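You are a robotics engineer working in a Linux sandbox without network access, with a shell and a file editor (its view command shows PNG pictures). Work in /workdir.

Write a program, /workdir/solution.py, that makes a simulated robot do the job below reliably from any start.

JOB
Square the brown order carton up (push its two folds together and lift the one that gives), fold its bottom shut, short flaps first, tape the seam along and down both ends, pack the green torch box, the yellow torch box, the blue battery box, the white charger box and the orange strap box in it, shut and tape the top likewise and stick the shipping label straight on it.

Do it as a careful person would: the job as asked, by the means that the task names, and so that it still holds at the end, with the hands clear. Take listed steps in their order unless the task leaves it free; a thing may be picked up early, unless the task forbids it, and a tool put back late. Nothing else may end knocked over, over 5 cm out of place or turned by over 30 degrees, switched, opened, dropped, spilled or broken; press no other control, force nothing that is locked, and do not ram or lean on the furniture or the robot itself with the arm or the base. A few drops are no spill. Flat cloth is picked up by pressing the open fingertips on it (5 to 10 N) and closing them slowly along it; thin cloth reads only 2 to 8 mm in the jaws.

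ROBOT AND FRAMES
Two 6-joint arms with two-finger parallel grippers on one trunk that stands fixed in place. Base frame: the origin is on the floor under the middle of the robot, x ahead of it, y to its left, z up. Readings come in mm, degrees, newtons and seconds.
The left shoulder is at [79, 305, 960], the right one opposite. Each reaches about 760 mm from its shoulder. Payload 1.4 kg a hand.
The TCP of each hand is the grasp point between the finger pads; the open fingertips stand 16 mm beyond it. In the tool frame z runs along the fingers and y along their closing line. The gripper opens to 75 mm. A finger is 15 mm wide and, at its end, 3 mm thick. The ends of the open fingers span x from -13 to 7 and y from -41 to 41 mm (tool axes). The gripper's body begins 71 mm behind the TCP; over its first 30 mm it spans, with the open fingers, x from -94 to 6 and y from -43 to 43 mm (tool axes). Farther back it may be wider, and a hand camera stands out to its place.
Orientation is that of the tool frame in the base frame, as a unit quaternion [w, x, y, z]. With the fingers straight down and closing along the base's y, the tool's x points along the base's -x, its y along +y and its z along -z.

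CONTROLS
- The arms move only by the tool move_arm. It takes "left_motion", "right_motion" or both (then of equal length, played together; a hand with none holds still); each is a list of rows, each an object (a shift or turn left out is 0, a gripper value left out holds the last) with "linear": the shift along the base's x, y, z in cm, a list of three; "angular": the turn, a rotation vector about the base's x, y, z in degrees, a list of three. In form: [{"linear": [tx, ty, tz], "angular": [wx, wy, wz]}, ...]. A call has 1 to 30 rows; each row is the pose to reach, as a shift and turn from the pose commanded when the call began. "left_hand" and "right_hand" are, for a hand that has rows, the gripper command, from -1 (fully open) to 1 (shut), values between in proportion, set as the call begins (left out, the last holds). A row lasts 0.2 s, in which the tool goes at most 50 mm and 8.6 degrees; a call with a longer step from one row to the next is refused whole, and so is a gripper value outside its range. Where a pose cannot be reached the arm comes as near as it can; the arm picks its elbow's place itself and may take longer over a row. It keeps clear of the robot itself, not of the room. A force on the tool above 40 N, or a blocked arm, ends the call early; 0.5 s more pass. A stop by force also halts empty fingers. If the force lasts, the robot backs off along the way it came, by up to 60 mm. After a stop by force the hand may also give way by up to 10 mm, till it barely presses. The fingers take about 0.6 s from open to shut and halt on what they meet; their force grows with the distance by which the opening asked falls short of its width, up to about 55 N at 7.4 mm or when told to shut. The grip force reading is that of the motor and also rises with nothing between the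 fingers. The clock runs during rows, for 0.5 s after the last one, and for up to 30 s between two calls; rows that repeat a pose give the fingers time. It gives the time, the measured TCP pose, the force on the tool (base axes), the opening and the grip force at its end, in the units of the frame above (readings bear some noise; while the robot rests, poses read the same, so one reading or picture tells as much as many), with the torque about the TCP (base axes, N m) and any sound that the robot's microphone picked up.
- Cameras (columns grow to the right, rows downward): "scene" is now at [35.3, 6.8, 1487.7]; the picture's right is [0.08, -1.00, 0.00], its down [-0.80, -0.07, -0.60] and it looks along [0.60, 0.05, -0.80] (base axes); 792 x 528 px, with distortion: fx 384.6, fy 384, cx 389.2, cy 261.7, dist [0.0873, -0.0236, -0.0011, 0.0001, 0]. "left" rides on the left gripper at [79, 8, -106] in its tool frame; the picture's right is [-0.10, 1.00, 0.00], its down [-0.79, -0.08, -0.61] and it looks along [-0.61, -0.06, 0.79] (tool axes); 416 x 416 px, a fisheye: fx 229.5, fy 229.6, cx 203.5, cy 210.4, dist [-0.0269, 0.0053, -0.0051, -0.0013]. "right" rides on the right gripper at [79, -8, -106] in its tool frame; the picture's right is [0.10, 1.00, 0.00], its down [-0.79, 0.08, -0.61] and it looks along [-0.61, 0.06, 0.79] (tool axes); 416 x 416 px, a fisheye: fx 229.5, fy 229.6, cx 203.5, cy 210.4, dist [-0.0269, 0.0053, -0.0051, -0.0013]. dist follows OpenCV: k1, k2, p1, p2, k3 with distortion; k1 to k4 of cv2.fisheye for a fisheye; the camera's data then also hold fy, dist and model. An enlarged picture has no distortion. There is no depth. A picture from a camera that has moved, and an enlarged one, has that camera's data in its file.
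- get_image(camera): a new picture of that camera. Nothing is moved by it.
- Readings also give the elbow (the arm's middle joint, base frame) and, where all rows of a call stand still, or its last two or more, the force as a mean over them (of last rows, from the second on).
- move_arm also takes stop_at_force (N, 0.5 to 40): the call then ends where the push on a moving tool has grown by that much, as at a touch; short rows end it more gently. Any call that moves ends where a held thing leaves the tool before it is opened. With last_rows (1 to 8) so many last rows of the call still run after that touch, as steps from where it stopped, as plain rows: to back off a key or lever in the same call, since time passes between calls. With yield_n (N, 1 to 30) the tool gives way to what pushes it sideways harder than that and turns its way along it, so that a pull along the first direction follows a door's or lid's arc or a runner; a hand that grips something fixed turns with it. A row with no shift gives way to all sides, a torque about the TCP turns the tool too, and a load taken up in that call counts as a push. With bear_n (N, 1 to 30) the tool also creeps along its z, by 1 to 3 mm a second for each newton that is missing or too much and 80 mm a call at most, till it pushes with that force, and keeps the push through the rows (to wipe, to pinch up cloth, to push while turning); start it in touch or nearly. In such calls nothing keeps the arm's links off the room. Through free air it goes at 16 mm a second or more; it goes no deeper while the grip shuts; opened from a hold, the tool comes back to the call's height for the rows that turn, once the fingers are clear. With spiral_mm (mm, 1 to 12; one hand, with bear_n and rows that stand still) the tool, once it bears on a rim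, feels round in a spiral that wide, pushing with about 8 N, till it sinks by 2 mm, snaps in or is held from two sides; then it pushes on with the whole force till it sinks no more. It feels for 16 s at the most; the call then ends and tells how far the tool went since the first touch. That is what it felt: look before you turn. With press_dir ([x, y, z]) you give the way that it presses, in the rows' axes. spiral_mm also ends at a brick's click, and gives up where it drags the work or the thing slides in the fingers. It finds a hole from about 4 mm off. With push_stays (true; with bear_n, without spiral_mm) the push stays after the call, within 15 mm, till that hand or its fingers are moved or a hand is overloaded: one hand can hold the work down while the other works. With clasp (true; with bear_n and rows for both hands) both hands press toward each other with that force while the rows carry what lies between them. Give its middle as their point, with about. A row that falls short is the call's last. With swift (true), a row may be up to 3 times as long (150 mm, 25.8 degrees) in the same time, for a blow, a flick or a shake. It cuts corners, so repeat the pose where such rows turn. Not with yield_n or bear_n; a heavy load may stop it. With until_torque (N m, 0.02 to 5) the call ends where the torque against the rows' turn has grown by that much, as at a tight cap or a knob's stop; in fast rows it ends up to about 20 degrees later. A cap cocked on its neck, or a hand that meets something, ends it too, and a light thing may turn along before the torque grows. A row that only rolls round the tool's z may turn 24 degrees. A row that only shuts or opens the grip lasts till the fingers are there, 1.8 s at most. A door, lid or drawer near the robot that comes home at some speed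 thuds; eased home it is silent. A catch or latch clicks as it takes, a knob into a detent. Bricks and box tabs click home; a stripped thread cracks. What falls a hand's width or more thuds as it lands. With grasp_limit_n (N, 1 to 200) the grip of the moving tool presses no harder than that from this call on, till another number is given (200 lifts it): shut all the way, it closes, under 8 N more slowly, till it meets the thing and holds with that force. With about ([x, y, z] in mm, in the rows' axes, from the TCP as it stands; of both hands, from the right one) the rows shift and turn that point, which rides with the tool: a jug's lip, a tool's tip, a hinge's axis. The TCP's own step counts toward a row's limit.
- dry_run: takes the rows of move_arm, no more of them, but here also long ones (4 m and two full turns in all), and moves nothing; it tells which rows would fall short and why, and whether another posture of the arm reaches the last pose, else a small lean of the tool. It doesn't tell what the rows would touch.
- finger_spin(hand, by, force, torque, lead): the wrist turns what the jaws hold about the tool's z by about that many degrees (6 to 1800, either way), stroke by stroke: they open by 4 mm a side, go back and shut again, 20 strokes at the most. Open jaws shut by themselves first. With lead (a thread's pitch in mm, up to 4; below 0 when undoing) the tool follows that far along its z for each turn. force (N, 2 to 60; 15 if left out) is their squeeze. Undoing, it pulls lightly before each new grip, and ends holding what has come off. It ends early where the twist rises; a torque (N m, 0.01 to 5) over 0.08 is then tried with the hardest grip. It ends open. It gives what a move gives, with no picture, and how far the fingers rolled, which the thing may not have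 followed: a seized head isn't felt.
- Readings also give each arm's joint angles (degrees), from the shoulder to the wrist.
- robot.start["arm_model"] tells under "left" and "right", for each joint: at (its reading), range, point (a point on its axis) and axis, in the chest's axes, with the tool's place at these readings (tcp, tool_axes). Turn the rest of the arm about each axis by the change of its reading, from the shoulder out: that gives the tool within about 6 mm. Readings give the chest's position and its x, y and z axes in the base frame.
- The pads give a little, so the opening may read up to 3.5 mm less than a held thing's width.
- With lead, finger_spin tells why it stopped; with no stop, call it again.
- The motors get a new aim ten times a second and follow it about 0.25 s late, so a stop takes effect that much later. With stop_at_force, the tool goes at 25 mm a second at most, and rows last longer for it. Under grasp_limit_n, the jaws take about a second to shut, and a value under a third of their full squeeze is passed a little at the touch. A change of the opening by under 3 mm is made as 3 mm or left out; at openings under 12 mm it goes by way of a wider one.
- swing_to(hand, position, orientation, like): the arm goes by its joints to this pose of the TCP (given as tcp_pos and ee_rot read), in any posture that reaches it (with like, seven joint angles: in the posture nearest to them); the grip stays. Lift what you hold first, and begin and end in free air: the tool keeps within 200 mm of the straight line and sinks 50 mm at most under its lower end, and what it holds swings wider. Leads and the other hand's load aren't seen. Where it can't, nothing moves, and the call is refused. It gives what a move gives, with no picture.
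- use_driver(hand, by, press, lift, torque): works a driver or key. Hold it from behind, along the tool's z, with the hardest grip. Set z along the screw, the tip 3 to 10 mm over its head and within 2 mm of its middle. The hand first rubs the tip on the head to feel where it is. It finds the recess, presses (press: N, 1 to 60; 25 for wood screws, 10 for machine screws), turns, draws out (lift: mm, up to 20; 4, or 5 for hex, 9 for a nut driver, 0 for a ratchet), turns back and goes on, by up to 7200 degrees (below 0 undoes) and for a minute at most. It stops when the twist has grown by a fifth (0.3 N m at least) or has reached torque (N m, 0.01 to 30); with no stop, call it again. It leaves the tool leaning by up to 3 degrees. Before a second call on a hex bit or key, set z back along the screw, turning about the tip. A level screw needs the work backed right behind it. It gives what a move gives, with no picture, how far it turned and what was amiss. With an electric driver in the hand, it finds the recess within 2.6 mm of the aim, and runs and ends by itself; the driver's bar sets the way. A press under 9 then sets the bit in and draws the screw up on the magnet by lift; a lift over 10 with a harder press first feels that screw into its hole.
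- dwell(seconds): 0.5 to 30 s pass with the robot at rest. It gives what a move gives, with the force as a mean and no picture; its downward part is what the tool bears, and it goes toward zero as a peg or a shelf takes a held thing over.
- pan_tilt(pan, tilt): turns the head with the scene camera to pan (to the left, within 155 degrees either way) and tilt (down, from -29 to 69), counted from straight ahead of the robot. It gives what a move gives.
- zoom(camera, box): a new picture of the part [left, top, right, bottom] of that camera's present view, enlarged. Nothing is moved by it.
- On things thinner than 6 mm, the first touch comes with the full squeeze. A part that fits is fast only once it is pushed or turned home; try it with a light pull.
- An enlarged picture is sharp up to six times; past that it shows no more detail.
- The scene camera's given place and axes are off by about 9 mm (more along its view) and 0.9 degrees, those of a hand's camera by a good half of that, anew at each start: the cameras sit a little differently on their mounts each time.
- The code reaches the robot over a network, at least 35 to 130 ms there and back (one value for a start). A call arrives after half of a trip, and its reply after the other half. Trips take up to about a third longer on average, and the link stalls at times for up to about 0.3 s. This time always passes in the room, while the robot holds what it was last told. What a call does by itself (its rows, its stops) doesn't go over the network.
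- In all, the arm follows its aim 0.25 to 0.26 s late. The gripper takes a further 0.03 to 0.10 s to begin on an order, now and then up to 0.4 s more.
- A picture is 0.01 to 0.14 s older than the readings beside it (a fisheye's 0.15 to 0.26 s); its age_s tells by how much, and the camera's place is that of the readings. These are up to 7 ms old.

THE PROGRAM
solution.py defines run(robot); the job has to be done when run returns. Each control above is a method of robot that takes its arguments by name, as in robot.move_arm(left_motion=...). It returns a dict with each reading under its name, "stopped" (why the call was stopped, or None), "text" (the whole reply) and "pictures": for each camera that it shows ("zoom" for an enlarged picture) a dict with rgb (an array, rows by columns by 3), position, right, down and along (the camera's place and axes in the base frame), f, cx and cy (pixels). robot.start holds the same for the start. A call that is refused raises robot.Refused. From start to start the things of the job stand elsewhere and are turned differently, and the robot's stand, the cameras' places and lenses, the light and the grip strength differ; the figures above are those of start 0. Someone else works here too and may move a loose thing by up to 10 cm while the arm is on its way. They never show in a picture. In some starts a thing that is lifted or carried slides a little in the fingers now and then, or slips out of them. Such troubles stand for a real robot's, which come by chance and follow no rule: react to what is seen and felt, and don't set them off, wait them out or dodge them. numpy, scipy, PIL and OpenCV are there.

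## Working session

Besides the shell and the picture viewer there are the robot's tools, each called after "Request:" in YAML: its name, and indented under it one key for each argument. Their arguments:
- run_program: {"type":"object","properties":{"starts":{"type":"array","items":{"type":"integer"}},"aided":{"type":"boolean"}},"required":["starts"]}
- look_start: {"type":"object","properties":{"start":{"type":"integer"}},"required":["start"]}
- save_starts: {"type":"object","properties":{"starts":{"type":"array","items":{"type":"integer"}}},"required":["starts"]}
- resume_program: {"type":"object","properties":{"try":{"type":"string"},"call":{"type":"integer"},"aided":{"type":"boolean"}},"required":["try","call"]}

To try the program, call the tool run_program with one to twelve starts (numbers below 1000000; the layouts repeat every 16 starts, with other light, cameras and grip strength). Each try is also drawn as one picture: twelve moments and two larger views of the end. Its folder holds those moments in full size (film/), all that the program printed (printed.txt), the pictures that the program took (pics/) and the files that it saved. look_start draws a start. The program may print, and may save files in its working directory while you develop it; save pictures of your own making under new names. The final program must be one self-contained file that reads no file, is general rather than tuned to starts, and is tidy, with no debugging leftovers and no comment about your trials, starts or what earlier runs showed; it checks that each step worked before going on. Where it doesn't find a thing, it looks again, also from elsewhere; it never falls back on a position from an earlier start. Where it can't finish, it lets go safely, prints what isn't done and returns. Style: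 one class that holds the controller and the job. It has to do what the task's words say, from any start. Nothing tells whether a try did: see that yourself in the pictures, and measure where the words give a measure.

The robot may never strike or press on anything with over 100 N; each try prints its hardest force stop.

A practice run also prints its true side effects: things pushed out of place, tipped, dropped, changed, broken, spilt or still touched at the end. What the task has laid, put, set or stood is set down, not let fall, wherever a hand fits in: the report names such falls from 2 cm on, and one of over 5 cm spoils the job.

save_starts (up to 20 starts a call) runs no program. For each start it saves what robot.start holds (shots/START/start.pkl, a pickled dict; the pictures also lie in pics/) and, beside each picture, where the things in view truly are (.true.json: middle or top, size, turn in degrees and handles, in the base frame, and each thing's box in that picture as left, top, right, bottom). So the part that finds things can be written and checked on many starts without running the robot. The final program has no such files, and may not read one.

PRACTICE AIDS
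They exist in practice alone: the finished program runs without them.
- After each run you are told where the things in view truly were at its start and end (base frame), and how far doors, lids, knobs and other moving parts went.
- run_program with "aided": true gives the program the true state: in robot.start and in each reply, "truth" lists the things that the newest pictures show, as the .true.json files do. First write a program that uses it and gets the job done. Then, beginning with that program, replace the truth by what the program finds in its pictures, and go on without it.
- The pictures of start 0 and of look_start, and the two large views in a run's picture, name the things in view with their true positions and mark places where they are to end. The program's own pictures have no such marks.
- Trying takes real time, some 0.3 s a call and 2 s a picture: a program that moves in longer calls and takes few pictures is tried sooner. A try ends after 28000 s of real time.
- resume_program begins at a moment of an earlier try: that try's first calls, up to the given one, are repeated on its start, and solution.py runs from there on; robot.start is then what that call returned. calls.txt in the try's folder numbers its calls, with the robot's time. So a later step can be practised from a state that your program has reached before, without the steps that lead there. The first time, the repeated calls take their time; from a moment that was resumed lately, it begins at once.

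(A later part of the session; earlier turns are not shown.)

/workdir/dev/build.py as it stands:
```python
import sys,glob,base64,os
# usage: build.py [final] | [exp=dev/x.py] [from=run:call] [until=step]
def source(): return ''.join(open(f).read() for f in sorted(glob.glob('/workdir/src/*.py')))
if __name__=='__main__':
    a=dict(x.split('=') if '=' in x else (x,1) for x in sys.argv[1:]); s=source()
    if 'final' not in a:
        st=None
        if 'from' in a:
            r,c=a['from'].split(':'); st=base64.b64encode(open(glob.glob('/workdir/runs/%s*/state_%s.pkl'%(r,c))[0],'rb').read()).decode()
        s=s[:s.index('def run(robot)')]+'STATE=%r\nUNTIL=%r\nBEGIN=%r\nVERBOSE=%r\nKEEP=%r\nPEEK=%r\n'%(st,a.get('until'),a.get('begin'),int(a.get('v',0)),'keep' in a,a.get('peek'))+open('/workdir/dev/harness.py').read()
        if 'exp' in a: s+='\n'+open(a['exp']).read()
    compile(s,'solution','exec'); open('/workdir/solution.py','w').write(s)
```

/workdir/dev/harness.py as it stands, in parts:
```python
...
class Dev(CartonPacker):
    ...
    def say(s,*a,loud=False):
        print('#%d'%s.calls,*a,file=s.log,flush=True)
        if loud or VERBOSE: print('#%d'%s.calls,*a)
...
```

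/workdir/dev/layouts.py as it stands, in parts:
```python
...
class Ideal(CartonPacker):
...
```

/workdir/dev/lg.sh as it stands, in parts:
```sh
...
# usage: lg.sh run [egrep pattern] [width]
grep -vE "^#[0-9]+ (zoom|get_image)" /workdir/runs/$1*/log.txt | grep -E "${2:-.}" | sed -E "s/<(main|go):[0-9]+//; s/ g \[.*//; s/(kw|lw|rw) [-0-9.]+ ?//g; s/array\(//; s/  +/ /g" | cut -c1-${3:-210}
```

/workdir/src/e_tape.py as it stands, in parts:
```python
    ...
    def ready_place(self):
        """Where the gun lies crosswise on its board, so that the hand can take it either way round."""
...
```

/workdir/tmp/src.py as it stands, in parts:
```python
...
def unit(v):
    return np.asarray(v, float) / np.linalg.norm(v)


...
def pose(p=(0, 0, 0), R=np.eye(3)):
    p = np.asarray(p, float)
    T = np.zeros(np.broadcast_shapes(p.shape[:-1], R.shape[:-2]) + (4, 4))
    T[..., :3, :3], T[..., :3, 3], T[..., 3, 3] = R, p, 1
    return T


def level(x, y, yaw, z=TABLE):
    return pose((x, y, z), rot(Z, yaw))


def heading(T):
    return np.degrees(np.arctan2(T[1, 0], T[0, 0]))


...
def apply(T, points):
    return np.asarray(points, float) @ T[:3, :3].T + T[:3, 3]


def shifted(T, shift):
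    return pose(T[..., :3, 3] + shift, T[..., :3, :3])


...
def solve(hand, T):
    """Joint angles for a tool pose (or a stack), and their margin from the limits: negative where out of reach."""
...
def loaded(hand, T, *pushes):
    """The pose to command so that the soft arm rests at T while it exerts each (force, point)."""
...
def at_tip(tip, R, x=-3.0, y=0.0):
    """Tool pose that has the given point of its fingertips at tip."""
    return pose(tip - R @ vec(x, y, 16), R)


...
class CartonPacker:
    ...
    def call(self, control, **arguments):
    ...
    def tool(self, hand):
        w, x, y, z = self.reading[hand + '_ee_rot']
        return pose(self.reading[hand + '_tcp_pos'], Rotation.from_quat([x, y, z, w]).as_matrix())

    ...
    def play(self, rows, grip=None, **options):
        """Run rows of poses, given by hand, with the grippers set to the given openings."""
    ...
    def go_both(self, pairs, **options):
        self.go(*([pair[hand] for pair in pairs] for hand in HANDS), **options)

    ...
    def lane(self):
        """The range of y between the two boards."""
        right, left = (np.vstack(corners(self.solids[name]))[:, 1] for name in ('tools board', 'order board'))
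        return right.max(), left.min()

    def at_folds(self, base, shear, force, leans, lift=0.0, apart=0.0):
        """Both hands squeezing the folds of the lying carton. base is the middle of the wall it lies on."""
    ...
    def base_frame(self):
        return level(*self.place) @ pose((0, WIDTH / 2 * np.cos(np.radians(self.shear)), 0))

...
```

View /workdir/tmp/s.png

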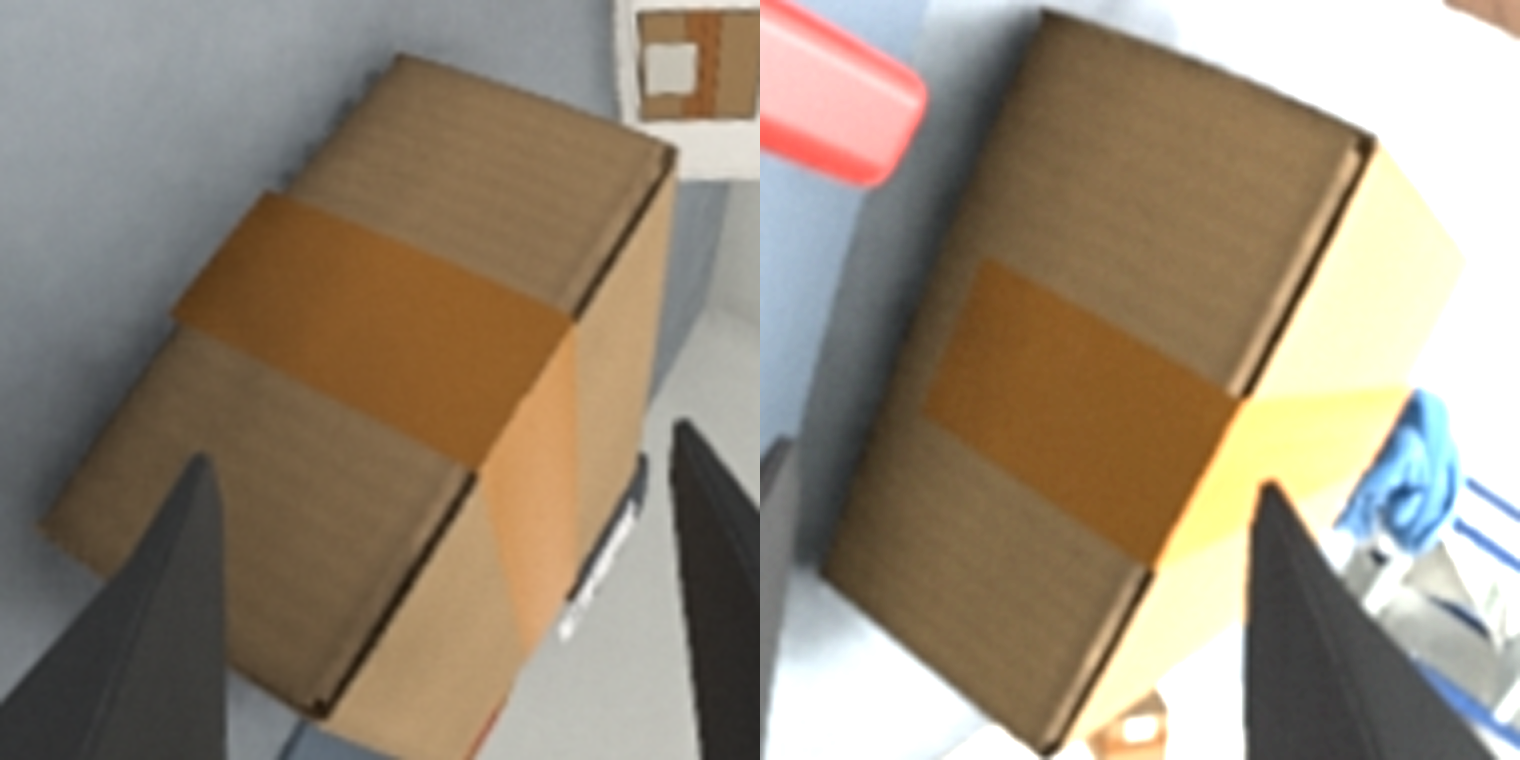

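```bash
cd /workdir && grep -nE "label_at|see_carton|STEP 1[5-7]|FAIL" runs/102_start3/log.txt | grep -vE "zoom" | tail -16 | sed -E "s/array\(//g; s/  +/ /g" | cut -c1-200; echo; grep -nE "label_at|see_carton|STEP 1[5-7]|FAIL" runs/102_start1/log.txt | grep -vE "zoom" | tail -12 | sed -E "s/array\(//g; s/  +/ /g" | cut -c1-200; echo;  grep -E "^#(44[5-9]|4[5-7][0-9]) .*(rub_label|zoom)" runs/102_start3/log.txt | sed -E "s/<(main|go):[0-9]+//; s/ q \[.*//; s/  +/ /g" | cut -c1-150 | head -40
```

```text
503:#369 see_carton [444.3 -6.6 -4.6] 90.0 ('err', [ 1.8, -3.1, 0. ]), 0.2, 87.9)
516:#378 see_carton [444.4 -5.7 -4.6] 90.0 ('err', [ 0.6, -5.7, 0. ]), 0.4, 0)
536:#390 see_carton [447.2 -6.4 -2.4] 90.0 ('err', [ 4.7, -2.9, 0. ]), 2.3, 87.9)
586:#427 STEP 15 take the label t=852
597:#435 label_at [ 556.3 -416.8 863. ] -7.4 fit 0.55 ([560.0, -413.0, 882.0], -94.0, 44) None
598:#435 STEP 16 lay the label on the carton t=866
600:#436 see_carton [443.6 -5.7 -3.8] 90.0 ('err', [-0.2, -5.7, 0. ]), 1.2, 0)
603:#438 see_carton [444.1 -6.7 -4.3] 90.0 ('err', [ 0.3, -6.6, 0. ]), 0.7, 0)
606:#440 label_at [400.5 -14.7 840. ] 79.7 fit 0.85 ([403.0, -14.0, 851.0], -7.0, 7) ([443.8, -0. , 790. ]), -5.0)
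609:#442 label_at [399.4 -4.7 840. ] 85.7 fit 0.87 ([403.0, -4.0, 851.0], -2.0, 6) ([443.8, -0. , 790. ]), -5.0)
613:#445 STEP 17 rub the label down t=884
616:#447 see_carton [443.9 -5.8 -4.1] 90.0 ('err', [ 0.1, -5.8, 0. ]), 0.9, 0)
618:#448 label_at [404.6 -5.3 840. ] 89.1 fit 0.96 ([404.0, -4.0, 841.0], -1.0, 2) ([443.8, -0. , 790. ]), -5.0)
649:#478 see_carton [441.6 -40.4 -0.8] 90.0 ('err', [ 0. , -5.6, 0. ]), 1.2, 0)
651:#479 label_at [401.9 -42.2 840. ] 92.2 fit 0.97 ([402.0, -41.0, 840.0], 2.0, 0) ([441.6, -34.8, 790. ]), -2.0)
652:#479 FAILED RuntimeError('the label is not straight') rub_label:1742<go:1847<work:1766<main:1860<run:1865

566:#413 see_carton [450.9 -0.9 0.4] 90.0 ('err', [ 3.4, -2.9, 0. ]), 0.6, 90.3)
619:#450 STEP 15 take the label t=928
630:#458 label_at [ 484.6 -368. 863. ] 0.3 fit 0.67 ([480.0, -364.0, 888.0], -88.0, 44) ([448.5, 1. , 790. ]), 0.0)
631:#458 STEP 16 lay the label on the carton t=944
633:#459 see_carton [449.6 -0.1 -0.2] 90.0 ('err', [ 1.1, -1.1, 0. ]), -0.2, 0)
636:#461 see_carton [449.9 -0.5 -0.1] 90.0 ('err', [ 1.4, -1.5, 0. ]), -0.1, 0)
639:#463 label_at [408.6 -9.4 840. ] 87.0 fit 0.89 ([410.0, -7.0, 853.0], -2.0, 12) ([448.5, 1. , 790. ]), 0.0)
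642:#465 label_at [404.8 -1.9 840. ] 89.4 fit 0.89 ([406.0, 0.0, 853.0], 0.0, 12) ([448.5, 1. , 790. ]), 0.0)
646:#468 STEP 17 rub the label down t=962
649:#470 see_carton [449.7 -0.2 -0.2] 90.0 ('err', [ 1.2, -1.2, 0. ]), -0.2, 0)
651:#471 label_at [407.1 -3. 840. ] 91.1 fit 0.98 ([407.0, -1.0, 840.0], 1.0, 0) ([448.5, 1. , 790. ]), 0.0)
692:#515 FAILED RuntimeError('the carton is not to be seen') locate:866<see_carton:900<wrapped:1856<rub_label:1739<go:1847<work:1766

#447 zoom close_up:804<locate:857 (([535.0, -8.0, 790.0], -95.0, 90), '')
#448 zoom close_up:804<label_at:1669 (([535.0, -8.0, 790.0], -95.0, 90), '')
#449 travel:768<rub_label:1728 r p [398. -15.4 884.5] lag [3.6 7.4 1.2] F [-0.6 -0.3 0.5] w 0.0
#450 rub_label:1730 r p [399. -12.5 857.3] lag [ -5.3 -11.8 -33.6] F [-0.7 -0.9 13.2] w 0.0
#451 rub_label:1731 r p [399.6 -11. 868.5] lag [ 2. 2.9 -0.8] F [-0.8 -0.4 0. ] w 0.0
#452 rub_label:1730 r p [399. 29. 858.4] lag [ -4.4 -14.8 -38.1] F [-0.2 -0.5 11.6] w 0.0
#453 rub_label:1731 r p [398.5 27.7 865.4] lag [3.8 4.3 2.3] F [-2.9 -1.9 -0.5] w 0.0
#454 rub_label:1730 r p [397.6 -52. 856.6] lag [ -4.4 -10.9 -29.8] F [ 2.2 0.9 13.8] w 0.0
#455 rub_label:1731 r p [395.9 -51.5 863.3] lag [5.3 3.4 4.4] F [-1.3 -0.4 -0.4] w 0.0
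#456 rub_label:1733 r p [400.2 -11.5 858.5] lag [ -3.1 -6.2 -22.2] F [2.7 0.3 8.6] w 0.0
#457 rub_label:1735 r p [399.2 32.4 859.3] lag [ 1.7 30.4 -20.4] F [-1.8 -6.2 9.2] w 0.0
#458 rub_label:1735 r p [405.6 -59.8 857.4] lag [-14.1 -35.4 -21.9] F [2.6 4.9 7.6] w 0.0
#459 rub_label:1736 r p [393.6 -67.7 860. ] lag [7.4 1.7 7.7] F [-0.6 0.5 -1.6] w 0.0
#460 rub_label:1733 r p [414.5 -12.7 858.2] lag [ -2.3 -5.1 -22.7] F [ 2. -0.1 11.1] w 0.0
#461 rub_label:1735 r p [414.1 32.3 859.4] lag [ 1.4 30.6 -21.5] F [-1.5 -6.9 8. ] w 0.0
#462 rub_label:1735 r p [420.1 -61.8 857.6] lag [-13.3 -33.6 -22.8] F [1.2 4.5 7.5] w 0.0
#463 rub_label:1736 r p [411.1 -66.7 863.3] lag [4.7 0.4 4.4] F [-0.7 0.1 -1.2] w 0.0
#464 rub_label:1733 r p [384.8 -11.2 858.6] lag [ -2.6 -6.5 -21.6] F [1.2 1.2 9.4] w 0.0
#465 rub_label:1735 r p [383.5 28.6 859.3] lag [ 2.9 34.4 -19.5] F [-0.6 -6.8 9.9] w 0.0
#466 rub_label:1735 r p [390.4 -56.6 857.4] lag [-14.3 -38.4 -21.2] F [1.2 4.8 8.3] w 0.0
#467 rub_label:1736 r p [379.3 -66.9 861. ] lag [6.7 1.1 6.7] F [ 2.5 1.5 -0.5] w 0.0
#468 rub_label:1733 r p [428.6 -12.6 858. ] lag [ -2.4 -5.1 -23.3] F [ 1.2 0. 10. ] w 0.0
#469 rub_label:1735 r p [429.7 29.9 859.8] lag [ -0.5 33.2 -22.8] F [ 3.8 -4.1 10.8] w 0.0
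#470 rub_label:1735 r p [432.9 -53.8 857. ] lag [-11.7 -42.1 -23. ] F [-0.1 6.4 6.5] w 0.0
#471 rub_label:1736 r p [424. -68. 862.2] lag [5.9 1.6 5.5] F [-1.9 -1. -1.1] w 0.0
#472 rub_label:1733 r p [371. -12.2 858.7] lag [ -2.8 -5.4 -21. ] F [ 1.7 -0.8 10.9] w 0.0
#473 rub_label:1735 r p [368.8 28.6 859.6] lag [ 4.1 34.4 -19. ] F [-0.9 -7.1 11.2] w 0.0
#474 rub_label:1735 r p [377.2 -55.3 857.7] lag [-15.4 -39.7 -20.9] F [0.6 4.5 8.3] w 0.0
#475 rub_label:1736 r p [366.5 -67.7 860. ] lag [5.4 2.1 7.7] F [-3.9 -1.6 -1. ] w 0.0
#476 rub_label:1737 r p [395.7 -65.5 903.4] lag [5.2 2.5 2.3] F [-2. -0.6 -0.4] w 0.0
#478 zoom close_up:804<locate:857 (([533.0, -38.0, 790.0], -92.0, 90), '')
#479 zoom close_up:804<label_at:1669 (([533.0, -38.0, 790.0], -92.0, 90), '')
#479 FAILED RuntimeError('the label is not straight') rub_label:1742<work:1766<main:1860<run:1865
```

```bash
cd /workdir && grep -E "^#(5[5-9]|6[0-9]) " runs/102_start2/log.txt | sed -E "s/<(main|go):[0-9]+//; s/array\(//g; s/  +/ /g" | cut -c1-230; echo; grep -E "^#[0-9]+ squeeze" runs/102_start1/log.txt | sed -E "s/<(main|go):[0-9]+//; s/array\(//g; s/  +/ /g" | cut -c1-200; tail -3 runs/102_start2/calls.txt | cut -c1-200
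```

```text
#55 feel_down:693<pop:1060 l p [428.4 371.7 764.9] lag [-1.6 0.7 -2. ] F [-0.4 -0.1 1. ] w 0.0 q [-14 31 118 10 83 -2]
#55 feel_down:693<pop:1060 r p [504.3 -89.7 769.8] lag [-1.4 0.6 -1.2] F [-1.3 -0.8 0.3] w 0.0 q [25 48 87 21 93 15]
#56 feel_down:693<pop:1060 l p [428. 371.8 762.2] lag [-1.1 0.5 -2.3] F [-0.6 0.1 1.4] w 0.0 q [-14 32 118 10 83 -2]
#56 feel_down:693<pop:1060 r p [504.5 -89.1 768.4] lag [-1.6 -0. -2.9] F [ 0.1 -0.2 -0.1] w 0.0 q [25 48 88 20 92 15]
#57 feel_down:693<pop:1060 l p [428.1 371.9 759. ] lag [-1.2 0.5 -2. ] F [-0.7 0.5 0.8] w 0.0 q [-14 32 118 9 83 -2]
#57 feel_down:693<pop:1060 r p [504.6 -89.3 765.6] lag [-1.8 0.2 -3.1] F [-0.6 -0.6 0.9] w 0.0 q [25 48 88 20 93 15]
#58 feel_down:693<pop:1060 l p [428.2 372.3 757.2] lag [-1.3 0.1 -3.2] F [-1.2 -0.7 2.3] w 0.0 q [-14 33 118 9 83 -2]
#58 feel_down:693<pop:1060 r p [504. -88.8 762.5] lag [-1.1 -0.3 -2.9] F [0.4 0.8 0.5] w 0.0 q [25 49 88 19 93 15]
#59 feel_down:693<pop:1060 l p [428.2 372. 757. ] lag [-1.3 0.4 -6. ] F [-3.1 0.2 4.1] w 0.0 q [-14 33 118 9 83 -2]
#59 feel_down:693<pop:1060 r p [504.3 -89. 761.2] lag [-1.5 -0.1 -4.7] F [-1.3 -0.2 1.5] w 0.0 q [25 49 88 19 93 15]
#60 feel_down:693<pop:1060 r p [504.4 -89.3 760.9] lag [-1.5 0.2 -7.3] F [-1.2 -0.6 3.7] w 0.0 q [25 49 88 19 93 15]
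#61 squeeze:1064<pop:1067 l p [427.4 354.9 757.4] lag [ -5.1 -35.8 -1.8] F [-2. 7.1 0.8] w 0.0 q [-13 33 118 10 80 0]
#61 squeeze:1064<pop:1067 r p [497.9 -64.9 763.4] lag [-5.7 38.8 9.7] F [ 0.5 -6.4 0.6] w 0.0 q [27 48 88 17 89 17]
#62 squeeze:1064<pop:1068 l p [427.4 355.2 757.3] lag [ -4.1 -35.5 -1. ] F [-2.2 6.7 1.1] w 0.0 q [-13 33 118 10 80 0]
#62 squeeze:1064<pop:1068 r p [498.7 -55.4 818.2] lag [-3.9 50. 2.4] F [ 0.4 -8.7 0.4] w 0.0 q [ 36 47 79 30 117 16]
#63 ! squeeze:1064<pop:1070 ['stopped in row 13 (right hand): the arm was blocked (hand on something outside); the commanded pose is now the measured one']
#63 FAILED RuntimeError('stopped in row 13 (right hand): the arm was blocked (hand on something outside); the commanded pose is now the measured one') play:634<play:1807<go_both:671<squeeze:1064<pop:1070
#63 END step 2 t=91 cpu=16

#62 squeeze:1064<pop:1067 l p [374.2 300.8 750.3] lag [ -3.8 -29.8 0.5] F [-1.8 7.4 1.8] w 0.0 q [ -5 25 135 0 81 5]
#62 squeeze:1064<pop:1067 r p [ 429.7 -121.6 764.2] lag [-2.2 32.3 7.1] F [-0.2 -6.9 0.4] w 0.0 q [ 23 36 111 11 87 17]
#63 squeeze:1064<pop:1068 l p [374.3 301.1 750.1] lag [ -3. -29.7 1.2] F [-2.3 6.6 1.6] w 0.0 q [ -5 25 135 0 81 5]
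#63 squeeze:1064<pop:1068 r p [ 428.6 -111.8 817.4] lag [ 3.7 44.7 0.6] F [ 0. -8.6 0.4] w 0.0 q [ 34 37 94 37 113 21]
#64 squeeze:1064<pop:1070 l p [374.9 297.8 750. ] lag [ -4.2 -74.9 16.9] F [-2.9 16.2 1.2] w 0.0 q [ -5 25 135 -1 80 5]
#64 squeeze:1064<pop:1070 r p [ 428.4 -104.4 817.2] lag [ -0.8 106.9 8.5] F [ 1.4 -14.4 2.7] w 0.0 q [ 35 37 94 36 112 21]
#65 squeeze:1064<pop:1071 l p [374.1 300.6 749.5] lag [ -2.6 -19.4 0. ] F [-2. 3.9 2.6] w 0.0 q [ -5 25 135 0 82 5]
#65 squeeze:1064<pop:1071 r p [426.5 -84.7 863.9] lag [-0.7 35.5 1.9] F [ 0.1 -4.5 0.6] w 0.0 q [ 37 34 87 46 112 24]
63 90.9 s move_arm
64 91.0 s get_image
65 93.8 s pan_tilt
```

```bash
cd /workdir && cat > dev/e63.py <<'EOF'
def main(c):
    base=c.base_frame(); a=c.at_folds(base,22,8,(8,18)); felt={h:c.aim[h][:3,3]-a[h][:3,3] for h in HANDS}; c.say(felt,loud=True)
    def squeeze(*stages):
        pairs=[c.at_folds(base,*s) for s in stages]
        c.go_both([{h:shifted(p[h],felt[h]) for h in HANDS} for p in pairs],step=8,rest=2)
        c.say(stages[-1][:2],c.tool('right')[:3,3],'lag',c.lag('right'),c.reading['right_ft_force'],c.lag('left'),c.reading['left_ft_force'],c.sounds[-1:],loud=True)
    for f in (12,15,17,19,21,23,26): squeeze((22,f,(8,18)))
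    squeeze((24, 9, (8, 18)), (42, 6, (8, 14)))
EOF
python3 dev/build.py exp=dev/e63.py from=102_start2:62
```

```text
(no output)
```

Request:
resume_program:
  try: "102_start2"
  call: 62

```text
start 2: the program ran to its end; ended at 97 s after 6 calls; force stops 0; side effects: od carton is still touched; od carton left is still touched; picture: runs/114_start2/film.png
truly, at the start (base frame, mm): green torch box middle [382.0, 493.0, 776.0], turned 100.0 degrees; brown order carton inside top [408.0, 226.0, 833.0], turned -80.0 degrees; yellow torch box middle [471.0, 509.0, 776.0], turned 100.0 degrees; blue battery box middle [559.0, 472.0, 759.0], turned 100.0 degrees; white charger box middle [540.0, 575.0, 765.0], turned 100.0 degrees; orange strap box middle [618.0, 536.0, 760.0], turned 100.0 degrees; shipping label middle [568.0, -322.0, 823.0], turned -95.0 degrees; brown order carton back bottom flap middle [388.0, 40.0, 752.0], turned to 0.0 degrees (shut 90.0, open 0.0); brown order carton front bottom flap middle [357.0, 217.0, 742.0], turned to 0.0 degrees (shut 90.0, open 0.0); brown order carton back wall middle [480.0, 56.0, 752.0], turned to 178.0 degrees (shut 90.0, open 0.0); brown order carton left bottom flap middle [355.0, 252.0, 749.0], turned to 0.0 degrees (shut 90.0, open 0.0); brown order carton left wall middle [443.0, 268.0, 749.0], turned to 2.0 degrees (shut 90.0, open 0.0); brown order carton back top flap middle [573.0, 72.0, 752.0], turned to 0.0 degrees (shut 90.0, open 0.0); red tape gun middle [515.0, -161.0, 777.0], turned -5.0 degrees; brown order carton front top flap middle [542.0, 249.0, 742.0], turned to 0.0 degrees (shut 90.0, open 0.0); order board middle [500.0, 515.0, 744.0], turned 100.0 degrees
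truly, at the end (base frame, mm): green torch box middle [382.0, 493.0, 776.0], turned 100.0 degrees; brown order carton inside top [410.0, 221.0, 833.0], turned -79.0 degrees; yellow torch box middle [471.0, 509.0, 776.0], turned 100.0 degrees; blue battery box middle [559.0, 472.0, 759.0], turned 100.0 degrees; white charger box middle [540.0, 575.0, 765.0], turned 100.0 degrees; orange strap box middle [618.0, 536.0, 760.0], turned 100.0 degrees; shipping label middle [568.0, -322.0, 823.0], turned -95.0 degrees; brown order carton left wall middle [444.0, 264.0, 749.0], turned to 2.0 degrees (shut 90.0, open 0.0); brown order carton back wall middle [485.0, 53.0, 752.0], turned to 178.0 degrees (shut 90.0, open 0.0); brown order carton left top flap middle [533.0, 281.0, 749.0], turned to 0.1 degrees (shut 90.0, open 0.0); brown order carton left bottom flap middle [356.0, 247.0, 749.0], turned to 0.1 degrees (shut 90.0, open 0.0); brown order carton back bottom flap middle [393.0, 35.0, 752.0], turned to 0.3 degrees (shut 90.0, open 0.0); brown order carton front bottom flap middle [359.0, 212.0, 742.0], turned to 0.0 degrees (shut 90.0, open 0.0); brown order carton back top flap middle [577.0, 70.0, 752.0], turned to 0.3 degrees (shut 90.0, open 0.0); order board middle [500.0, 515.0, 744.0], turned 100.0 degrees; packing tools board middle [509.0, -247.0, 744.0], turned -95.0 degrees
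truly, parts that move: brown order carton back bottom flap turns from 90 (shut) to 0 (open) degrees: 0 at the start, 0 to 0.3 on the way, 0.3 at the end; brown order carton front bottom flap turns from 90 (shut) to 0 (open) degrees: 0 at the start, 0 to 0 on the way, 0 at the end; brown order carton back wall turns from 90 (shut) to 0 (open) degrees: 178 at the start, 177.9 to 178 on the way, 178 at the end; brown order carton left bottom flap turns from 90 (shut) to 0 (open) degrees: 0 at the start, 0 to 0.1 on the way, 0.1 at the end; brown order carton left wall turns from 90 (shut) to 0 (open) degrees: 2 at the start, 2 to 2.1 on the way, 2 at the end; brown order carton back top flap turns from 90 (shut) to 0 (open) degrees: 0 at the start, 0 to 0.3 on the way, 0.3 at the end; brown order carton front top flap turns from 90 (shut) to 0 (open) degrees: 0 at the start, 0 to 0 on the way, 0 at the end; brown order carton left top flap turns from 90 (shut) to 0 (open) degrees: 0 at the start, 0 to 0.1 on the way, 0.1 at the end
#62 {'left': array([0., 0., 0.]), 'right': array([ 0. ,  0. , -1.7])}
#63 (22, 12) [499.3 -53.7 818.2] lag [-10.   76.1   4.3] [2.7, -9.2, 0.2] [ -4.3 -54.5   3. ] [-2.3, 11.2, 2.4] ['']
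#64 (22, 15) [498.9 -52.4 817.3] lag [-14.7  95.4   7.5] [2.8, -12.7, 1.2] [ -5.6 -68.3   6.8] [-1.4, 12.6, 3.4] ['']
#65 (22, 17) [499.5 -51.3 817.2] lag [-19.1 107.8   9.6] [2.2, -15.9, 1.7] [ -6.5 -77.6   9.4] [-2.8, 15.5, 0.7] ['']
#66 ! squeeze:1975<main:1977 ['stopped in row 4 (right hand): the arm was blocked (hand on something outside); the commanded pose is now the measured one']
#66 FAILED RuntimeError('stopped in row 4 (right hand): the arm was blocked (hand on something outside); the commanded pose is now the measured one') play:652<play:1884<go:686<go_both:689<squeeze:1975<main:1977
#66 END step 2 t=94 cpu=1
```

```bash
cd /workdir && for f in $(grep -lE "squeeze:[0-9]+<pop" runs/*/log.txt); do n=$(grep -E "squeeze:[0-9]+<pop:[0-9]+ r p" $f | wc -l); echo -n "$(echo $f | cut -d/ -f2) n=$n "; grep -E "squeeze:[0-9]+<pop:[0-9]+ [lr] p" $f | sed -n '5,6p' | sed -E "s/.*pop:[0-9]+ //; s/ w .*//; s/  +/ /g" | tr '\n' ' '; echo; done | tail -32 | cut -c1-190
```

```text
073_start9 n=7 l p [397.5 249.5 754.3] lag [ -3.7 -60.4 12.4] F [-0.3 14.4 2.7] r p [ 416.2 -171.3 818. ] lag [11.6 82. 3.5] F [ 1. -13.2 2.3] 
075_start9 n=6 l p [394.8 251.2 754.5] lag [ -3.4 -59.4 11.6] F [-0.9 13.6 3. ] r p [ 412.5 -170.2 812.4] lag [13.3 83.7 3.9] F [ -0.8 -14.5 1.6] 
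076_start9 n=4 l p [394.3 249.7 754.5] lag [ -4.6 -80.7 20.7] F [-0.9 17.8 2.1] r p [ 413.1 -164.8 812.5] lag [ 13.7 108.3 8.6] F [ -0.2 -17.6 2.3] 
101_start0 n=4 l p [534.8 245.4 757.3] lag [-46.3 -97.1 6.1] F [ 2.6 16.9 3.5] r p [ 466.6 -154.3 814.5] lag [ 32.8 114.4 15.3] F [ -2.5 -16.6 3.2] 
101_start1 n=4 l p [375.4 298.5 750. ] lag [ -4.6 -76.1 16.9] F [-1.8 17.9 0.4] r p [ 429.1 -103.5 817.6] lag [ -1.4 105.6 8.2] F [ 2.2 -16.6 3.7] 
101_start3 n=4 l p [527.7 250. 751.1] lag [ -20.3 -100.3 14.8] F [-0.4 17.8 0.9] r p [ 527.2 -153.2 820.8] lag [ 2.4 114.9 3.3] F [ -1.8 -16.8 3.8] 
102_start0 n=4 l p [533.8 245.8 757.2] lag [-45.3 -97.3 6.5] F [ 2.3 17. 2.1] r p [ 466.9 -154.3 813.5] lag [ 32.5 114.5 16.3] F [ -4.7 -17.4 2.9] 
102_start1 n=4 l p [374.9 297.8 750. ] lag [ -4.2 -74.9 16.9] F [-2.9 16.2 1.2] r p [ 428.4 -104.4 817.2] lag [ -0.8 106.9 8.5] F [ 1.4 -14.4 2.7] 
102_start2 n=2 
102_start3 n=4 l p [529. 250.4 750.4] lag [ -21.2 -101.6 15.2] F [ 1.2 17.9 1.6] r p [ 528.7 -153.9 818. ] lag [ 1. 114.8 6. ] F [ -0.5 -15.5 3.8] 
```

```bash
cd /workdir && cat dev/layouts.py | head -50; cat > tmp/p1.py <<'EOF'
exec(open('dev/layouts.py').read())
c=Ideal(0)
for x in (340,360,380,410,450):
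    o=[]
    for y in (60,120,180,240):
        b=level(x,y,0); a=c.at_folds(b,22,0.001,(8,18)); p=c.at_folds(b,22,21,(8,18))
        o.append('%4.0f/%3.0f m%3.0f/%3.0f'%(*[np.linalg.norm(p[h][:3,3]-a[h][:3,3]) for h in HANDS[::-1]],*[min(solve(h,p[h])[1],solve(h,a[h])[1]) for h in HANDS[::-1]]))
    print(x,' | '.join(o))
for s in range(16):
    c=Ideal(s); b=c.base_frame(); print(s,b[:2,3].round(),round(heading(b)),np.round(c.lane()),c.ready_place()[:2,3].round(),end=' ; ')
EOF
python3 tmp/p1.py
```

```text
"""true layouts from shots -> a packer with ideal arms and no vision"""
exec(open('/workdir/dev/off.py').read())
def truth_of(s):
    t=[]
    for cam in ('scene','left','right'):
        u=json.load(open('/workdir/shots/%d/pics/000_%s.true.json'%(s,cam))); t+=u if isinstance(u,list) else u['things']
    return {x['name']:x for x in t}
LAY=[(515,127,-10),(390,179,7),(449,233,10),(529,130,0),(508,77,4),(439,130,19),(402,84,13),(435,132,9),(418,232,-5),(398,126,3),(502,228,12),(515,173,-1),(413,76,-11),(493,126,-5),(378,103,1),(336,176,-8)]
CARDS=json.load(open('/workdir/dev/cards.json')) if os.path.exists('/workdir/dev/cards.json') else {}
class Ideal(CartonPacker):
    def __init__(c,s):
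        super().__init__(Fake()); c.robot.hook=c.check; c.opening={h:0 for h in HANDS}; T=truth_of(s); c.worst={}; c.skip=()
        l=T['shipping label']; L=c.poses['label']=level(*l['centre'][:2],wrap(l['yaw']+90,180),823); c.set_gun(L@pose((-67,155.5,-46))); c.poses['gun home']=c.poses['gun']
        c.solids['feeder']=[solid(L,(26,0,-38),(114,116,76)),solid(L,(0,0,0),(*LABEL_SIZE,2))]
        for k in GOODS:
            t=[x for n,x in T.items() if n.startswith(k)][0]; c.poses[k]=level(*t['centre'][:2],t['yaw'],t['centre'][2]); c.solids[k]=[solid(c.poses[k],(0,0,0),GOODS[k])]
        g,y=c.poses['green'][:3,3],c.poses['yellow'][:3,3]; p=g+120*unit(y-g)
        c.poses['order board']=level(*p[:2],heading(c.poses['green'])); c.poses['tools board']=L@pose((-65,70,-83))
        for n,size in (('order board',(210,320,8)),('tools board',(340,270,8))): c.solids[n]=[solid(c.poses[n],(0,0,4),size)]
        c.solids['card']=[sign_solid(level(*CARDS.get(str(s),(LAY[s][0]+250,80,0))))]
        x,y,w=LAY[s]; c.set_carton((*apply(level(x,y,w),(0,-90,0))[:2],w)); c.head=dict(position=vec(35,0,1488))
    def check(c,hands):
        f=sys._getframe(3)
        while f.f_code.co_name in('call','send','play','go','go_both','grip','squeeze','roll','_roll'): f=f.f_back
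        w=c.worst.setdefault('%s:%d'%(f.f_code.co_name,(f.f_back if f.f_code.co_name=='travel' else f).f_lineno),{})
        def low(k,v):
            if v<w.get(k,1e9): w[k]=v
        B={}
        for h in HANDS:
            q,m=solve(h,c.robot.T[h]); B[h]=c.beads(h,q,c.opening[h])
            if h in hands:
                low('ik',m)
                for n,sol in c.solids.items():
                    if n not in c.skip and (n!='carton' or f.f_code.co_name=='travel'): low(n,gap_to_solids(B[h][UPPER_BEADS:]+(0,0,1000,0),[(shifted(T,1000*Z),s) for T,s in sol]))
        low('arms',gap_to_beads(B['left'],B['right'])-20)
    def report(c,limit=12):
        out='; '.join('%s: %s'%(n,' '.join('%s=%.0f'%kv for kv in w.items() if kv[1]<(5 if kv[0]=='ik' else limit))) for n,w in c.worst.items() if any(v<(5 if k=='ik' else limit) for k,v in w.items())); c.worst={}; return out
for _n in dir(CartonPacker):
    if _n.startswith('see_'): setattr(Ideal,_n,lambda *a,**k:None)
Ideal.box_has_moved=lambda *a:False
def attempt(c,f,*a,**k):
    try: f(*a,**k)
    except RuntimeError as e:
        import traceback; c.worst['ERR %s %s'%(e,[(x.name,x.lineno) for x in traceback.extract_tb(e.__traceback__)[1:]])]={'ik':-99}
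_w=CartonPacker.width
Ideal.width=lambda c,h:max(_w(c,h),getattr(c,'fakew',{}).get(h,0))
def gun_step(c,f,*a,**k):
    c.fakew={'right':23}; attempt(c,f,*a,**k); c.fakew={}
Ideal.sight_gun=lambda *a,**k:None
Ideal.tape_shows=lambda *a:True
340  107/100 m 44/ 35 |  125/ 86 m 53/ 32 |  138/ 90 m 49/ 32 |  146/109 m 40/ 35
360  107/101 m 49/ 40 |  123/ 88 m 57/ 37 |  136/ 92 m 49/ 37 |  145/108 m 40/ 40
380  108/102 m 53/ 45 |  122/ 91 m 56/ 42 |  135/ 95 m 48/ 42 |  143/109 m 39/ 45
410  109/105 m 61/ 52 |  122/ 96 m 54/ 50 |  134/ 99 m 46/ 50 |  142/111 m 37/ 52
450  114/110 m 58/ 63 |  124/104 m 51/ 61 |  134/106 m 43/ 57 |  143/114 m 38/ 55
0 [515. 127.] -10 [-208.  302.] [ 481. -406.] ; 1 [390. 179.] 7 [-147.  326.] [ 392. -363.] ; 2 [449. 233.] 10 [-97. 383.] [ 419. -299.] ; 3 [529. 130.] 0 [-205.  300.] [ 475. -400.] ; 4 [508.  77.] 4 [-249.  232.] [ 404. -453.] ; 5 [439. 130.] 19 [-205.  328.] [ 425. -400.] ; 6 [402.  84.] 13 [-251.  236.] [ 368. -450.] ; 7 [435. 132.] 9 [-196.  302.] [ 410. -398.] ; 8 [418. 232.] -5 [-158.  395.] [ 320. -353.] ; 9 [398. 126.] 3 [-196.  268.] [ 338. -420.] ; 10 [502. 228.] 12 [-115.  381.] [ 481. -311.] ; 11 [515. 173.] -1 [-153.  325.] [ 430. -357.] ; 12 [413.  76.] -11 [-251.  265.] [ 379. -449.] ; 13 [493. 126.] -5 [-211.  318.] [ 478. -407.] ; 14 [378. 103.] 1 [-249.  250.] [ 395. -452.] ; 15 [336. 176.] -8 [-159.  335.] [ 358. -366.] ; 
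```

```bash
cd /workdir && cat > tmp/p1.py <<'EOF'
exec(open('dev/layouts.py').read())
def lagof(h,b,tilt,lean,F=21):
    R=b[:3,:3]@rot(X,-lean)@rot(Y,-tilt)@DOWN
    lt=apply(b,(0,129,0)); fold=apply(b,vec(0,-127,4)+rot(X,-22)@(0,-180,0)); s=F*unit(lt+4*Z-fold)
    if h=='left': T=at_tip(lt,R,x=6); P=loaded(h,T,(-2.5*Z-s*(1,1,.3),lt))
    else: T=pose(fold+R@(-2,-5,-7),R); P=loaded(h,T,(s,fold))
    return np.linalg.norm(P[:3,3]-T[:3,3]),min(solve(h,T)[1],solve(h,P)[1])
for s in range(16):
    c=Ideal(s); b=c.base_frame()
    print(s,b[:2,3].round(),'R',' '.join('%3.0f(%2.0f)'%lagof('right',b,t,l) for t,l in((20,18),(32,18),(44,18),(44,10),(52,18),(60,18))),' L',' '.join('%3.0f(%2.0f)'%lagof('left',b,t,8) for t in(20,30,40)))
EOF
python3 tmp/p1.py
```

```text
0 [515. 127.] R 137(42) 140(56) 140(49) 137(56) 138(46) 135(42)  L 126(57) 127(56) 128(55)
1 [390. 179.] R 127(50) 128(59) 128(51) 124(48) 127(43) 124(35)  L  90(40)  90(29)  90(19)
2 [449. 233.] R 139(23) 140(57) 140(56) 137(64) 138(55) 136(52)  L 101(55) 102(43) 102(32)
3 [529. 130.] R 135(36) 136(61) 135(58) 132(66) 133(57) 131(49)  L 121(60) 121(61) 121(59)
4 [508.  77.] R 126(49) 126(66) 124(61) 123(60) 123(52) 123(45)  L 119(65) 120(63) 122(52)
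5 [439. 130.] R 129(47) 128(70) 128(65) 129(64) 128(56) 128(47)  L 115(44) 121(34) 127(25)
6 [402.  84.] R 111(61) 110(58) 109(44) 109(44) 109(36) 109(29)  L 118(41) 124(31) 131(22)
7 [435. 132.] R 122(52) 122(64) 120(54) 118(52) 119(46) 118(38)  L 101(50) 102(39) 104(28)
8 [418. 232.] R 146(36) 149(51) 148(44) 150(49) 146(38) 141(33)  L 117(54) 121(45) 125(35)
9 [398. 126.] R 120(55) 122(55) 122(41) 116(38) 120(33) 118(26)  L  94(45)  94(33)  95(23)
10 [502. 228.] R   0(-7) 149(28) 148(61) 146(68) 147(60) 145(58)  L 109(60) 109(56) 109(44)
11 [515. 173.] R 138(31) 140(58) 140(54) 137(61) 138(51) 136(50)  L 119(58) 120(57) 120(55)
12 [413.  76.] R 129(55) 134(43) 135(32) 131(27) 134(25) 131(18)  L 103(59) 104(48) 104(37)
13 [493. 126.] R 132(45) 134(58) 134(53) 130(53) 132(49) 130(41)  L 116(58) 116(58) 117(52)
14 [378. 103.] R 117(58) 119(46) 120(33) 113(30) 119(25) 116(18)  L  93(41)  94(30)  95(20)
15 [336. 176.] R 153(45) 156(51) 153(42) 155(36) 147(35) 139(27)  L 101(36) 105(25) 109(14)
```

```bash
cd /workdir && cat > dev/e63.py <<'EOF'
def main(c):
    base=c.base_frame(); a=c.at_folds(base,22,8,(8,18)); felt={h:c.aim[h][:3,3]-a[h][:3,3] for h in HANDS}
    def squeeze(*stages):
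        pairs=[c.at_folds(base,*s) for s in stages]
        c.go_both([{h:shifted(p[h],felt[h]) for h in HANDS} for p in pairs],step=8,rest=2)
        return np.linalg.norm(apply(c.tool('left'), (0, 0, 16)) - apply(c.tool('right'), (0, 0, 10)))
    flat=squeeze((22,8,(8,18)))
    for f in (12,13.5,15,16,17,18):
        squeeze((22, 10, (8, 18)), (22, f, (8, 18)), (22, f, (8, 18)))
        r=c.call('dwell',seconds=0.6); s=(f,np.linalg.norm(c.lag('right',(0,0,0))).round(),r['right_ft_force'],r['left_ft_force'])
        d=squeeze((24, 9, (8, 18)), (42, 6, (8, 14)))
        c.say(*s,round(d-flat),[x for x in c.sounds if x],loud=True)
        if d<flat-12: break
EOF
python3 dev/build.py exp=dev/e63.py from=102_start2:62
```

```text
(no output)
```

Request:
resume_program:
  try: "102_start2"
  call: 62

```text
start 2: the program ran to its end; ended at 112 s after 12 calls; force stops 0; side effects: od carton back is still touched; od carton left is still touched; picture: runs/115_start2/film.png
truly, at the start (base frame, mm): green torch box middle [382.0, 493.0, 776.0], turned 100.0 degrees; brown order carton inside top [408.0, 226.0, 833.0], turned -80.0 degrees; yellow torch box middle [471.0, 509.0, 776.0], turned 100.0 degrees; blue battery box middle [559.0, 472.0, 759.0], turned 100.0 degrees; white charger box middle [540.0, 575.0, 765.0], turned 100.0 degrees; orange strap box middle [618.0, 536.0, 760.0], turned 100.0 degrees; shipping label middle [568.0, -322.0, 823.0], turned -95.0 degrees; brown order carton back bottom flap middle [388.0, 40.0, 752.0], turned to 0.0 degrees (shut 90.0, open 0.0); brown order carton front bottom flap middle [357.0, 217.0, 742.0], turned to 0.0 degrees (shut 90.0, open 0.0); brown order carton back wall middle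 [480.0, 56.0, 752.0], turned to 178.0 degrees (shut 90.0, open 0.0); brown order carton left bottom flap middle [355.0, 252.0, 749.0], turned to 0.0 degrees (shut 90.0, open 0.0); brown order carton left wall middle [443.0, 268.0, 749.0], turned to 2.0 degrees (shut 90.0, open 0.0); brown order carton back top flap middle [573.0, 72.0, 752.0], turned to 0.0 degrees (shut 90.0, open 0.0); red tape gun middle [515.0, -161.0, 777.0], turned -5.0 degrees; brown order carton front top flap middle [542.0, 249.0, 742.0], turned to 0.0 degrees (shut 90.0, open 0.0); order board middle [500.0, 515.0, 744.0], turned 100.0 degrees
truly, at the end (base frame, mm): brown order carton middle [451.0, 229.0, 742.0], turned -79.0 degrees; green torch box middle [382.0, 493.0, 776.0], turned 100.0 degrees; brown order carton inside top [410.0, 221.0, 834.0], turned -79.0 degrees; yellow torch box middle [471.0, 509.0, 776.0], turned 100.0 degrees; shipping label middle [568.0, -322.0, 823.0], turned -95.0 degrees; brown order carton left wall middle [441.0, 282.0, 799.0], turned to 36.3 degrees (shut 90.0, open 0.0); brown order carton right wall middle [488.0, 34.0, 795.0], turned to 36.3 degrees (shut 90.0, open 0.0); brown order carton left top flap middle [529.0, 299.0, 799.0], turned to 0.0 degrees (shut 90.0, open 0.0); brown order carton left bottom flap middle [352.0, 265.0, 799.0], turned to 0.0 degrees (shut 90.0, open 0.0); brown order carton back wall middle [478.0, 87.0, 852.0], turned to 143.7 degrees (shut 90.0, open 0.0); brown order carton right bottom flap middle [400.0, 17.0, 795.0], turned to -0.0 degrees (shut 90.0, open 0.0); brown order carton back bottom flap middle [386.0, 69.0, 852.0], turned to 0.0 degrees (shut 90.0, open 0.0); brown order carton back top flap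 middle [570.0, 104.0, 852.0], turned to 0.0 degrees (shut 90.0, open 0.0); brown order carton front bottom flap middle [359.0, 212.0, 742.0], turned to 0.0 degrees (shut 90.0, open 0.0); order board middle [500.0, 515.0, 744.0], turned 100.0 degrees; packing tools board middle [509.0, -247.0, 744.0], turned -95.0 degrees
truly, parts that move: brown order carton back bottom flap turns from 90 (shut) to 0 (open) degrees: 0 at the start, 0 to 0 on the way, 0 at the end; brown order carton front bottom flap turns from 90 (shut) to 0 (open) degrees: 0 at the start, 0 to 0 on the way, 0 at the end; brown order carton back wall turns from 90 (shut) to 0 (open) degrees: 178 at the start, 143.7 to 178 on the way, 143.7 at the end; brown order carton left bottom flap turns from 90 (shut) to 0 (open) degrees: 0 at the start, 0 to 0 on the way, 0 at the end; brown order carton left wall turns from 90 (shut) to 0 (open) degrees: 2 at the start, 2 to 36.3 on the way, 36.3 at the end; brown order carton back top flap turns from 90 (shut) to 0 (open) degrees: 0 at the start, 0 to 0 on the way, 0 at the end; brown order carton front top flap turns from 90 (shut) to 0 (open) degrees: 0 at the start, 0 to 0 on the way, 0 at the end; brown order carton right wall turns from 90 (shut) to 0 (open) degrees: 2 at the start, 2 to 36.3 on the way, 36.3 at the end
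#66 12 73.0 [2.8, -9.4, 1.7] [-2.0, 10.4, 1.9] 1 []
#69 13.5 82.0 [1.3, -11.4, 0.9] [-3.1, 11.5, 2.0] 1 []
#72 15 86.0 [1.8, -11.1, 1.7] [-3.9, 13.4, 1.2] -16 []
#72 END step 2 t=109 cpu=0
```

```bash
cd /workdir && cat > dev/e63.py <<'EOF'
def main(c):
    base=c.base_frame(); a=c.at_folds(base,22,8,(8,18)); felt={h:c.aim[h][:3,3]-a[h][:3,3] for h in HANDS}
    def squeeze(*stages):
        pairs=[c.at_folds(base,*s) for s in stages]
        c.go_both([{h:shifted(p[h],felt[h]) for h in HANDS} for p in pairs],step=8,rest=2)
        return np.linalg.norm(apply(c.tool('left'), (0, 0, 16)) - apply(c.tool('right'), (0, 0, 10)))
    flat=squeeze((22,12,(8,18)))
    def show(t):
        r=c.reading; c.say(t,c.tool('left')[:3,3],c.tool('right')[:3,3],r['right_ft_force'],r['left_ft_force'],r['clock'],loud=True)
    show('before')
    try: c.play({h:[c.aim[h]]*12 for h in HANDS},clasp=True,bear_n=24)
    except RuntimeError as e: c.say(e,loud=True)
    show('after'); c.call('dwell',seconds=1); show('dwell')
    d=squeeze((24, 9, (8, 18)), (42, 6, (8, 14))); show(d-flat)
EOF
python3 dev/build.py exp=dev/e63.py from=102_start2:62
```

```text
(no output)
```

Request:
resume_program:
  try: "102_start2"
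  call: 62

```text
start 2: the program ran to its end; ended at 99 s after 6 calls; force stops 0; side effects: od carton back is still touched; od carton left is still touched; picture: runs/116_start2/film.png
truly, at the start (base frame, mm): green torch box middle [382.0, 493.0, 776.0], turned 100.0 degrees; brown order carton inside top [408.0, 226.0, 833.0], turned -80.0 degrees; yellow torch box middle [471.0, 509.0, 776.0], turned 100.0 degrees; blue battery box middle [559.0, 472.0, 759.0], turned 100.0 degrees; white charger box middle [540.0, 575.0, 765.0], turned 100.0 degrees; orange strap box middle [618.0, 536.0, 760.0], turned 100.0 degrees; shipping label middle [568.0, -322.0, 823.0], turned -95.0 degrees; brown order carton back bottom flap middle [388.0, 40.0, 752.0], turned to 0.0 degrees (shut 90.0, open 0.0); brown order carton front bottom flap middle [357.0, 217.0, 742.0], turned to 0.0 degrees (shut 90.0, open 0.0); brown order carton back wall middle [480.0, 56.0, 752.0], turned to 178.0 degrees (shut 90.0, open 0.0); brown order carton left bottom flap middle [355.0, 252.0, 749.0], turned to 0.0 degrees (shut 90.0, open 0.0); brown order carton left wall middle [443.0, 268.0, 749.0], turned to 2.0 degrees (shut 90.0, open 0.0); brown order carton back top flap middle [573.0, 72.0, 752.0], turned to 0.0 degrees (shut 90.0, open 0.0); red tape gun middle [515.0, -161.0, 777.0], turned -5.0 degrees; brown order carton front top flap middle [542.0, 249.0, 742.0], turned to 0.0 degrees (shut 90.0, open 0.0); order board middle [500.0, 515.0, 744.0], turned 100.0 degrees
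truly, at the end (base frame, mm): brown order carton middle [449.0, 231.0, 769.0], turned -79.0 degrees; green torch box middle [382.0, 493.0, 776.0], turned 100.0 degrees; yellow torch box middle [471.0, 509.0, 776.0], turned 100.0 degrees; blue battery box middle [559.0, 472.0, 759.0], turned 100.0 degrees; orange strap box middle [618.0, 536.0, 760.0], turned 100.0 degrees; shipping label middle [568.0, -322.0, 823.0], turned -95.0 degrees; brown order carton left wall middle [442.0, 266.0, 769.0], turned to 2.2 degrees (shut 90.0, open 0.0); brown order carton left top flap middle [530.0, 284.0, 769.0], turned to 0.0 degrees (shut 90.0, open 0.0); brown order carton back wall middle [483.0, 62.0, 820.0], turned to 177.8 degrees (shut 90.0, open 0.0); brown order carton left bottom flap middle [354.0, 249.0, 769.0], turned to 0.0 degrees (shut 90.0, open 0.0); brown order carton back bottom flap middle [391.0, 43.0, 820.0], turned to 0.0 degrees (shut 90.0, open 0.0); brown order carton front bottom flap middle [357.0, 213.0, 769.0], turned to 0.0 degrees (shut 90.0, open 0.0); brown order carton back top flap middle [575.0, 80.0, 820.0], turned to 0.0 degrees (shut 90.0, open 0.0); order board middle [500.0, 515.0, 744.0], turned 100.0 degrees; packing tools board middle [509.0, -247.0, 744.0], turned -95.0 degrees; red tape gun middle [418.0, -296.0, 777.0], turned -83.0 degrees
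truly, parts that move: brown order carton back bottom flap turns from 90 (shut) to 0 (open) degrees: 0 at the start, 0 to 0 on the way, 0 at the end; brown order carton front bottom flap turns from 90 (shut) to 0 (open) degrees: 0 at the start, 0 to 0 on the way, 0 at the end; brown order carton back wall turns from 90 (shut) to 0 (open) degrees: 178 at the start, 177.8 to 178 on the way, 177.8 at the end; brown order carton left bottom flap turns from 90 (shut) to 0 (open) degrees: 0 at the start, 0 to 0 on the way, 0 at the end; brown order carton left wall turns from 90 (shut) to 0 (open) degrees: 2 at the start, 2 to 2.2 on the way, 2.2 at the end; brown order carton back top flap turns from 90 (shut) to 0 (open) degrees: 0 at the start, 0 to 0 on the way, 0 at the end; brown order carton front top flap turns from 90 (shut) to 0 (open) degrees: 0 at the start, 0 to 0 on the way, 0 at the end; brown order carton right wall turns from 90 (shut) to 0 (open) degrees: 2 at the start, 2 to 2.2 on the way, 2.2 at the end
#63 before [427.4 353.8 757.4] [499.4 -53.4 819.1] [-1.0, -13.4, 0.6] [-2.2, 11.5, 2.8] 89.0
#64 after [428.7 345.9 758.1] [501.1 -52.2 809.8] [2.4, -19.6, 1.8] [-3.1, 18.6, -0.4] 92.0
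#65 dwell [428.6 345.8 758. ] [501.2 -52.2 809.9] [2.9, -19.9, 2.6] [-2.7, 20.0, -1.1] 93.6
#66 -1.8745697361538305 [426.5 349.3 758. ] [496.8 -43.2 857.6] [5.0, -14.4, 3.2] [-2.7, 14.5, -2.1] 96.4
#66 END step 2 t=96 cpu=0
```

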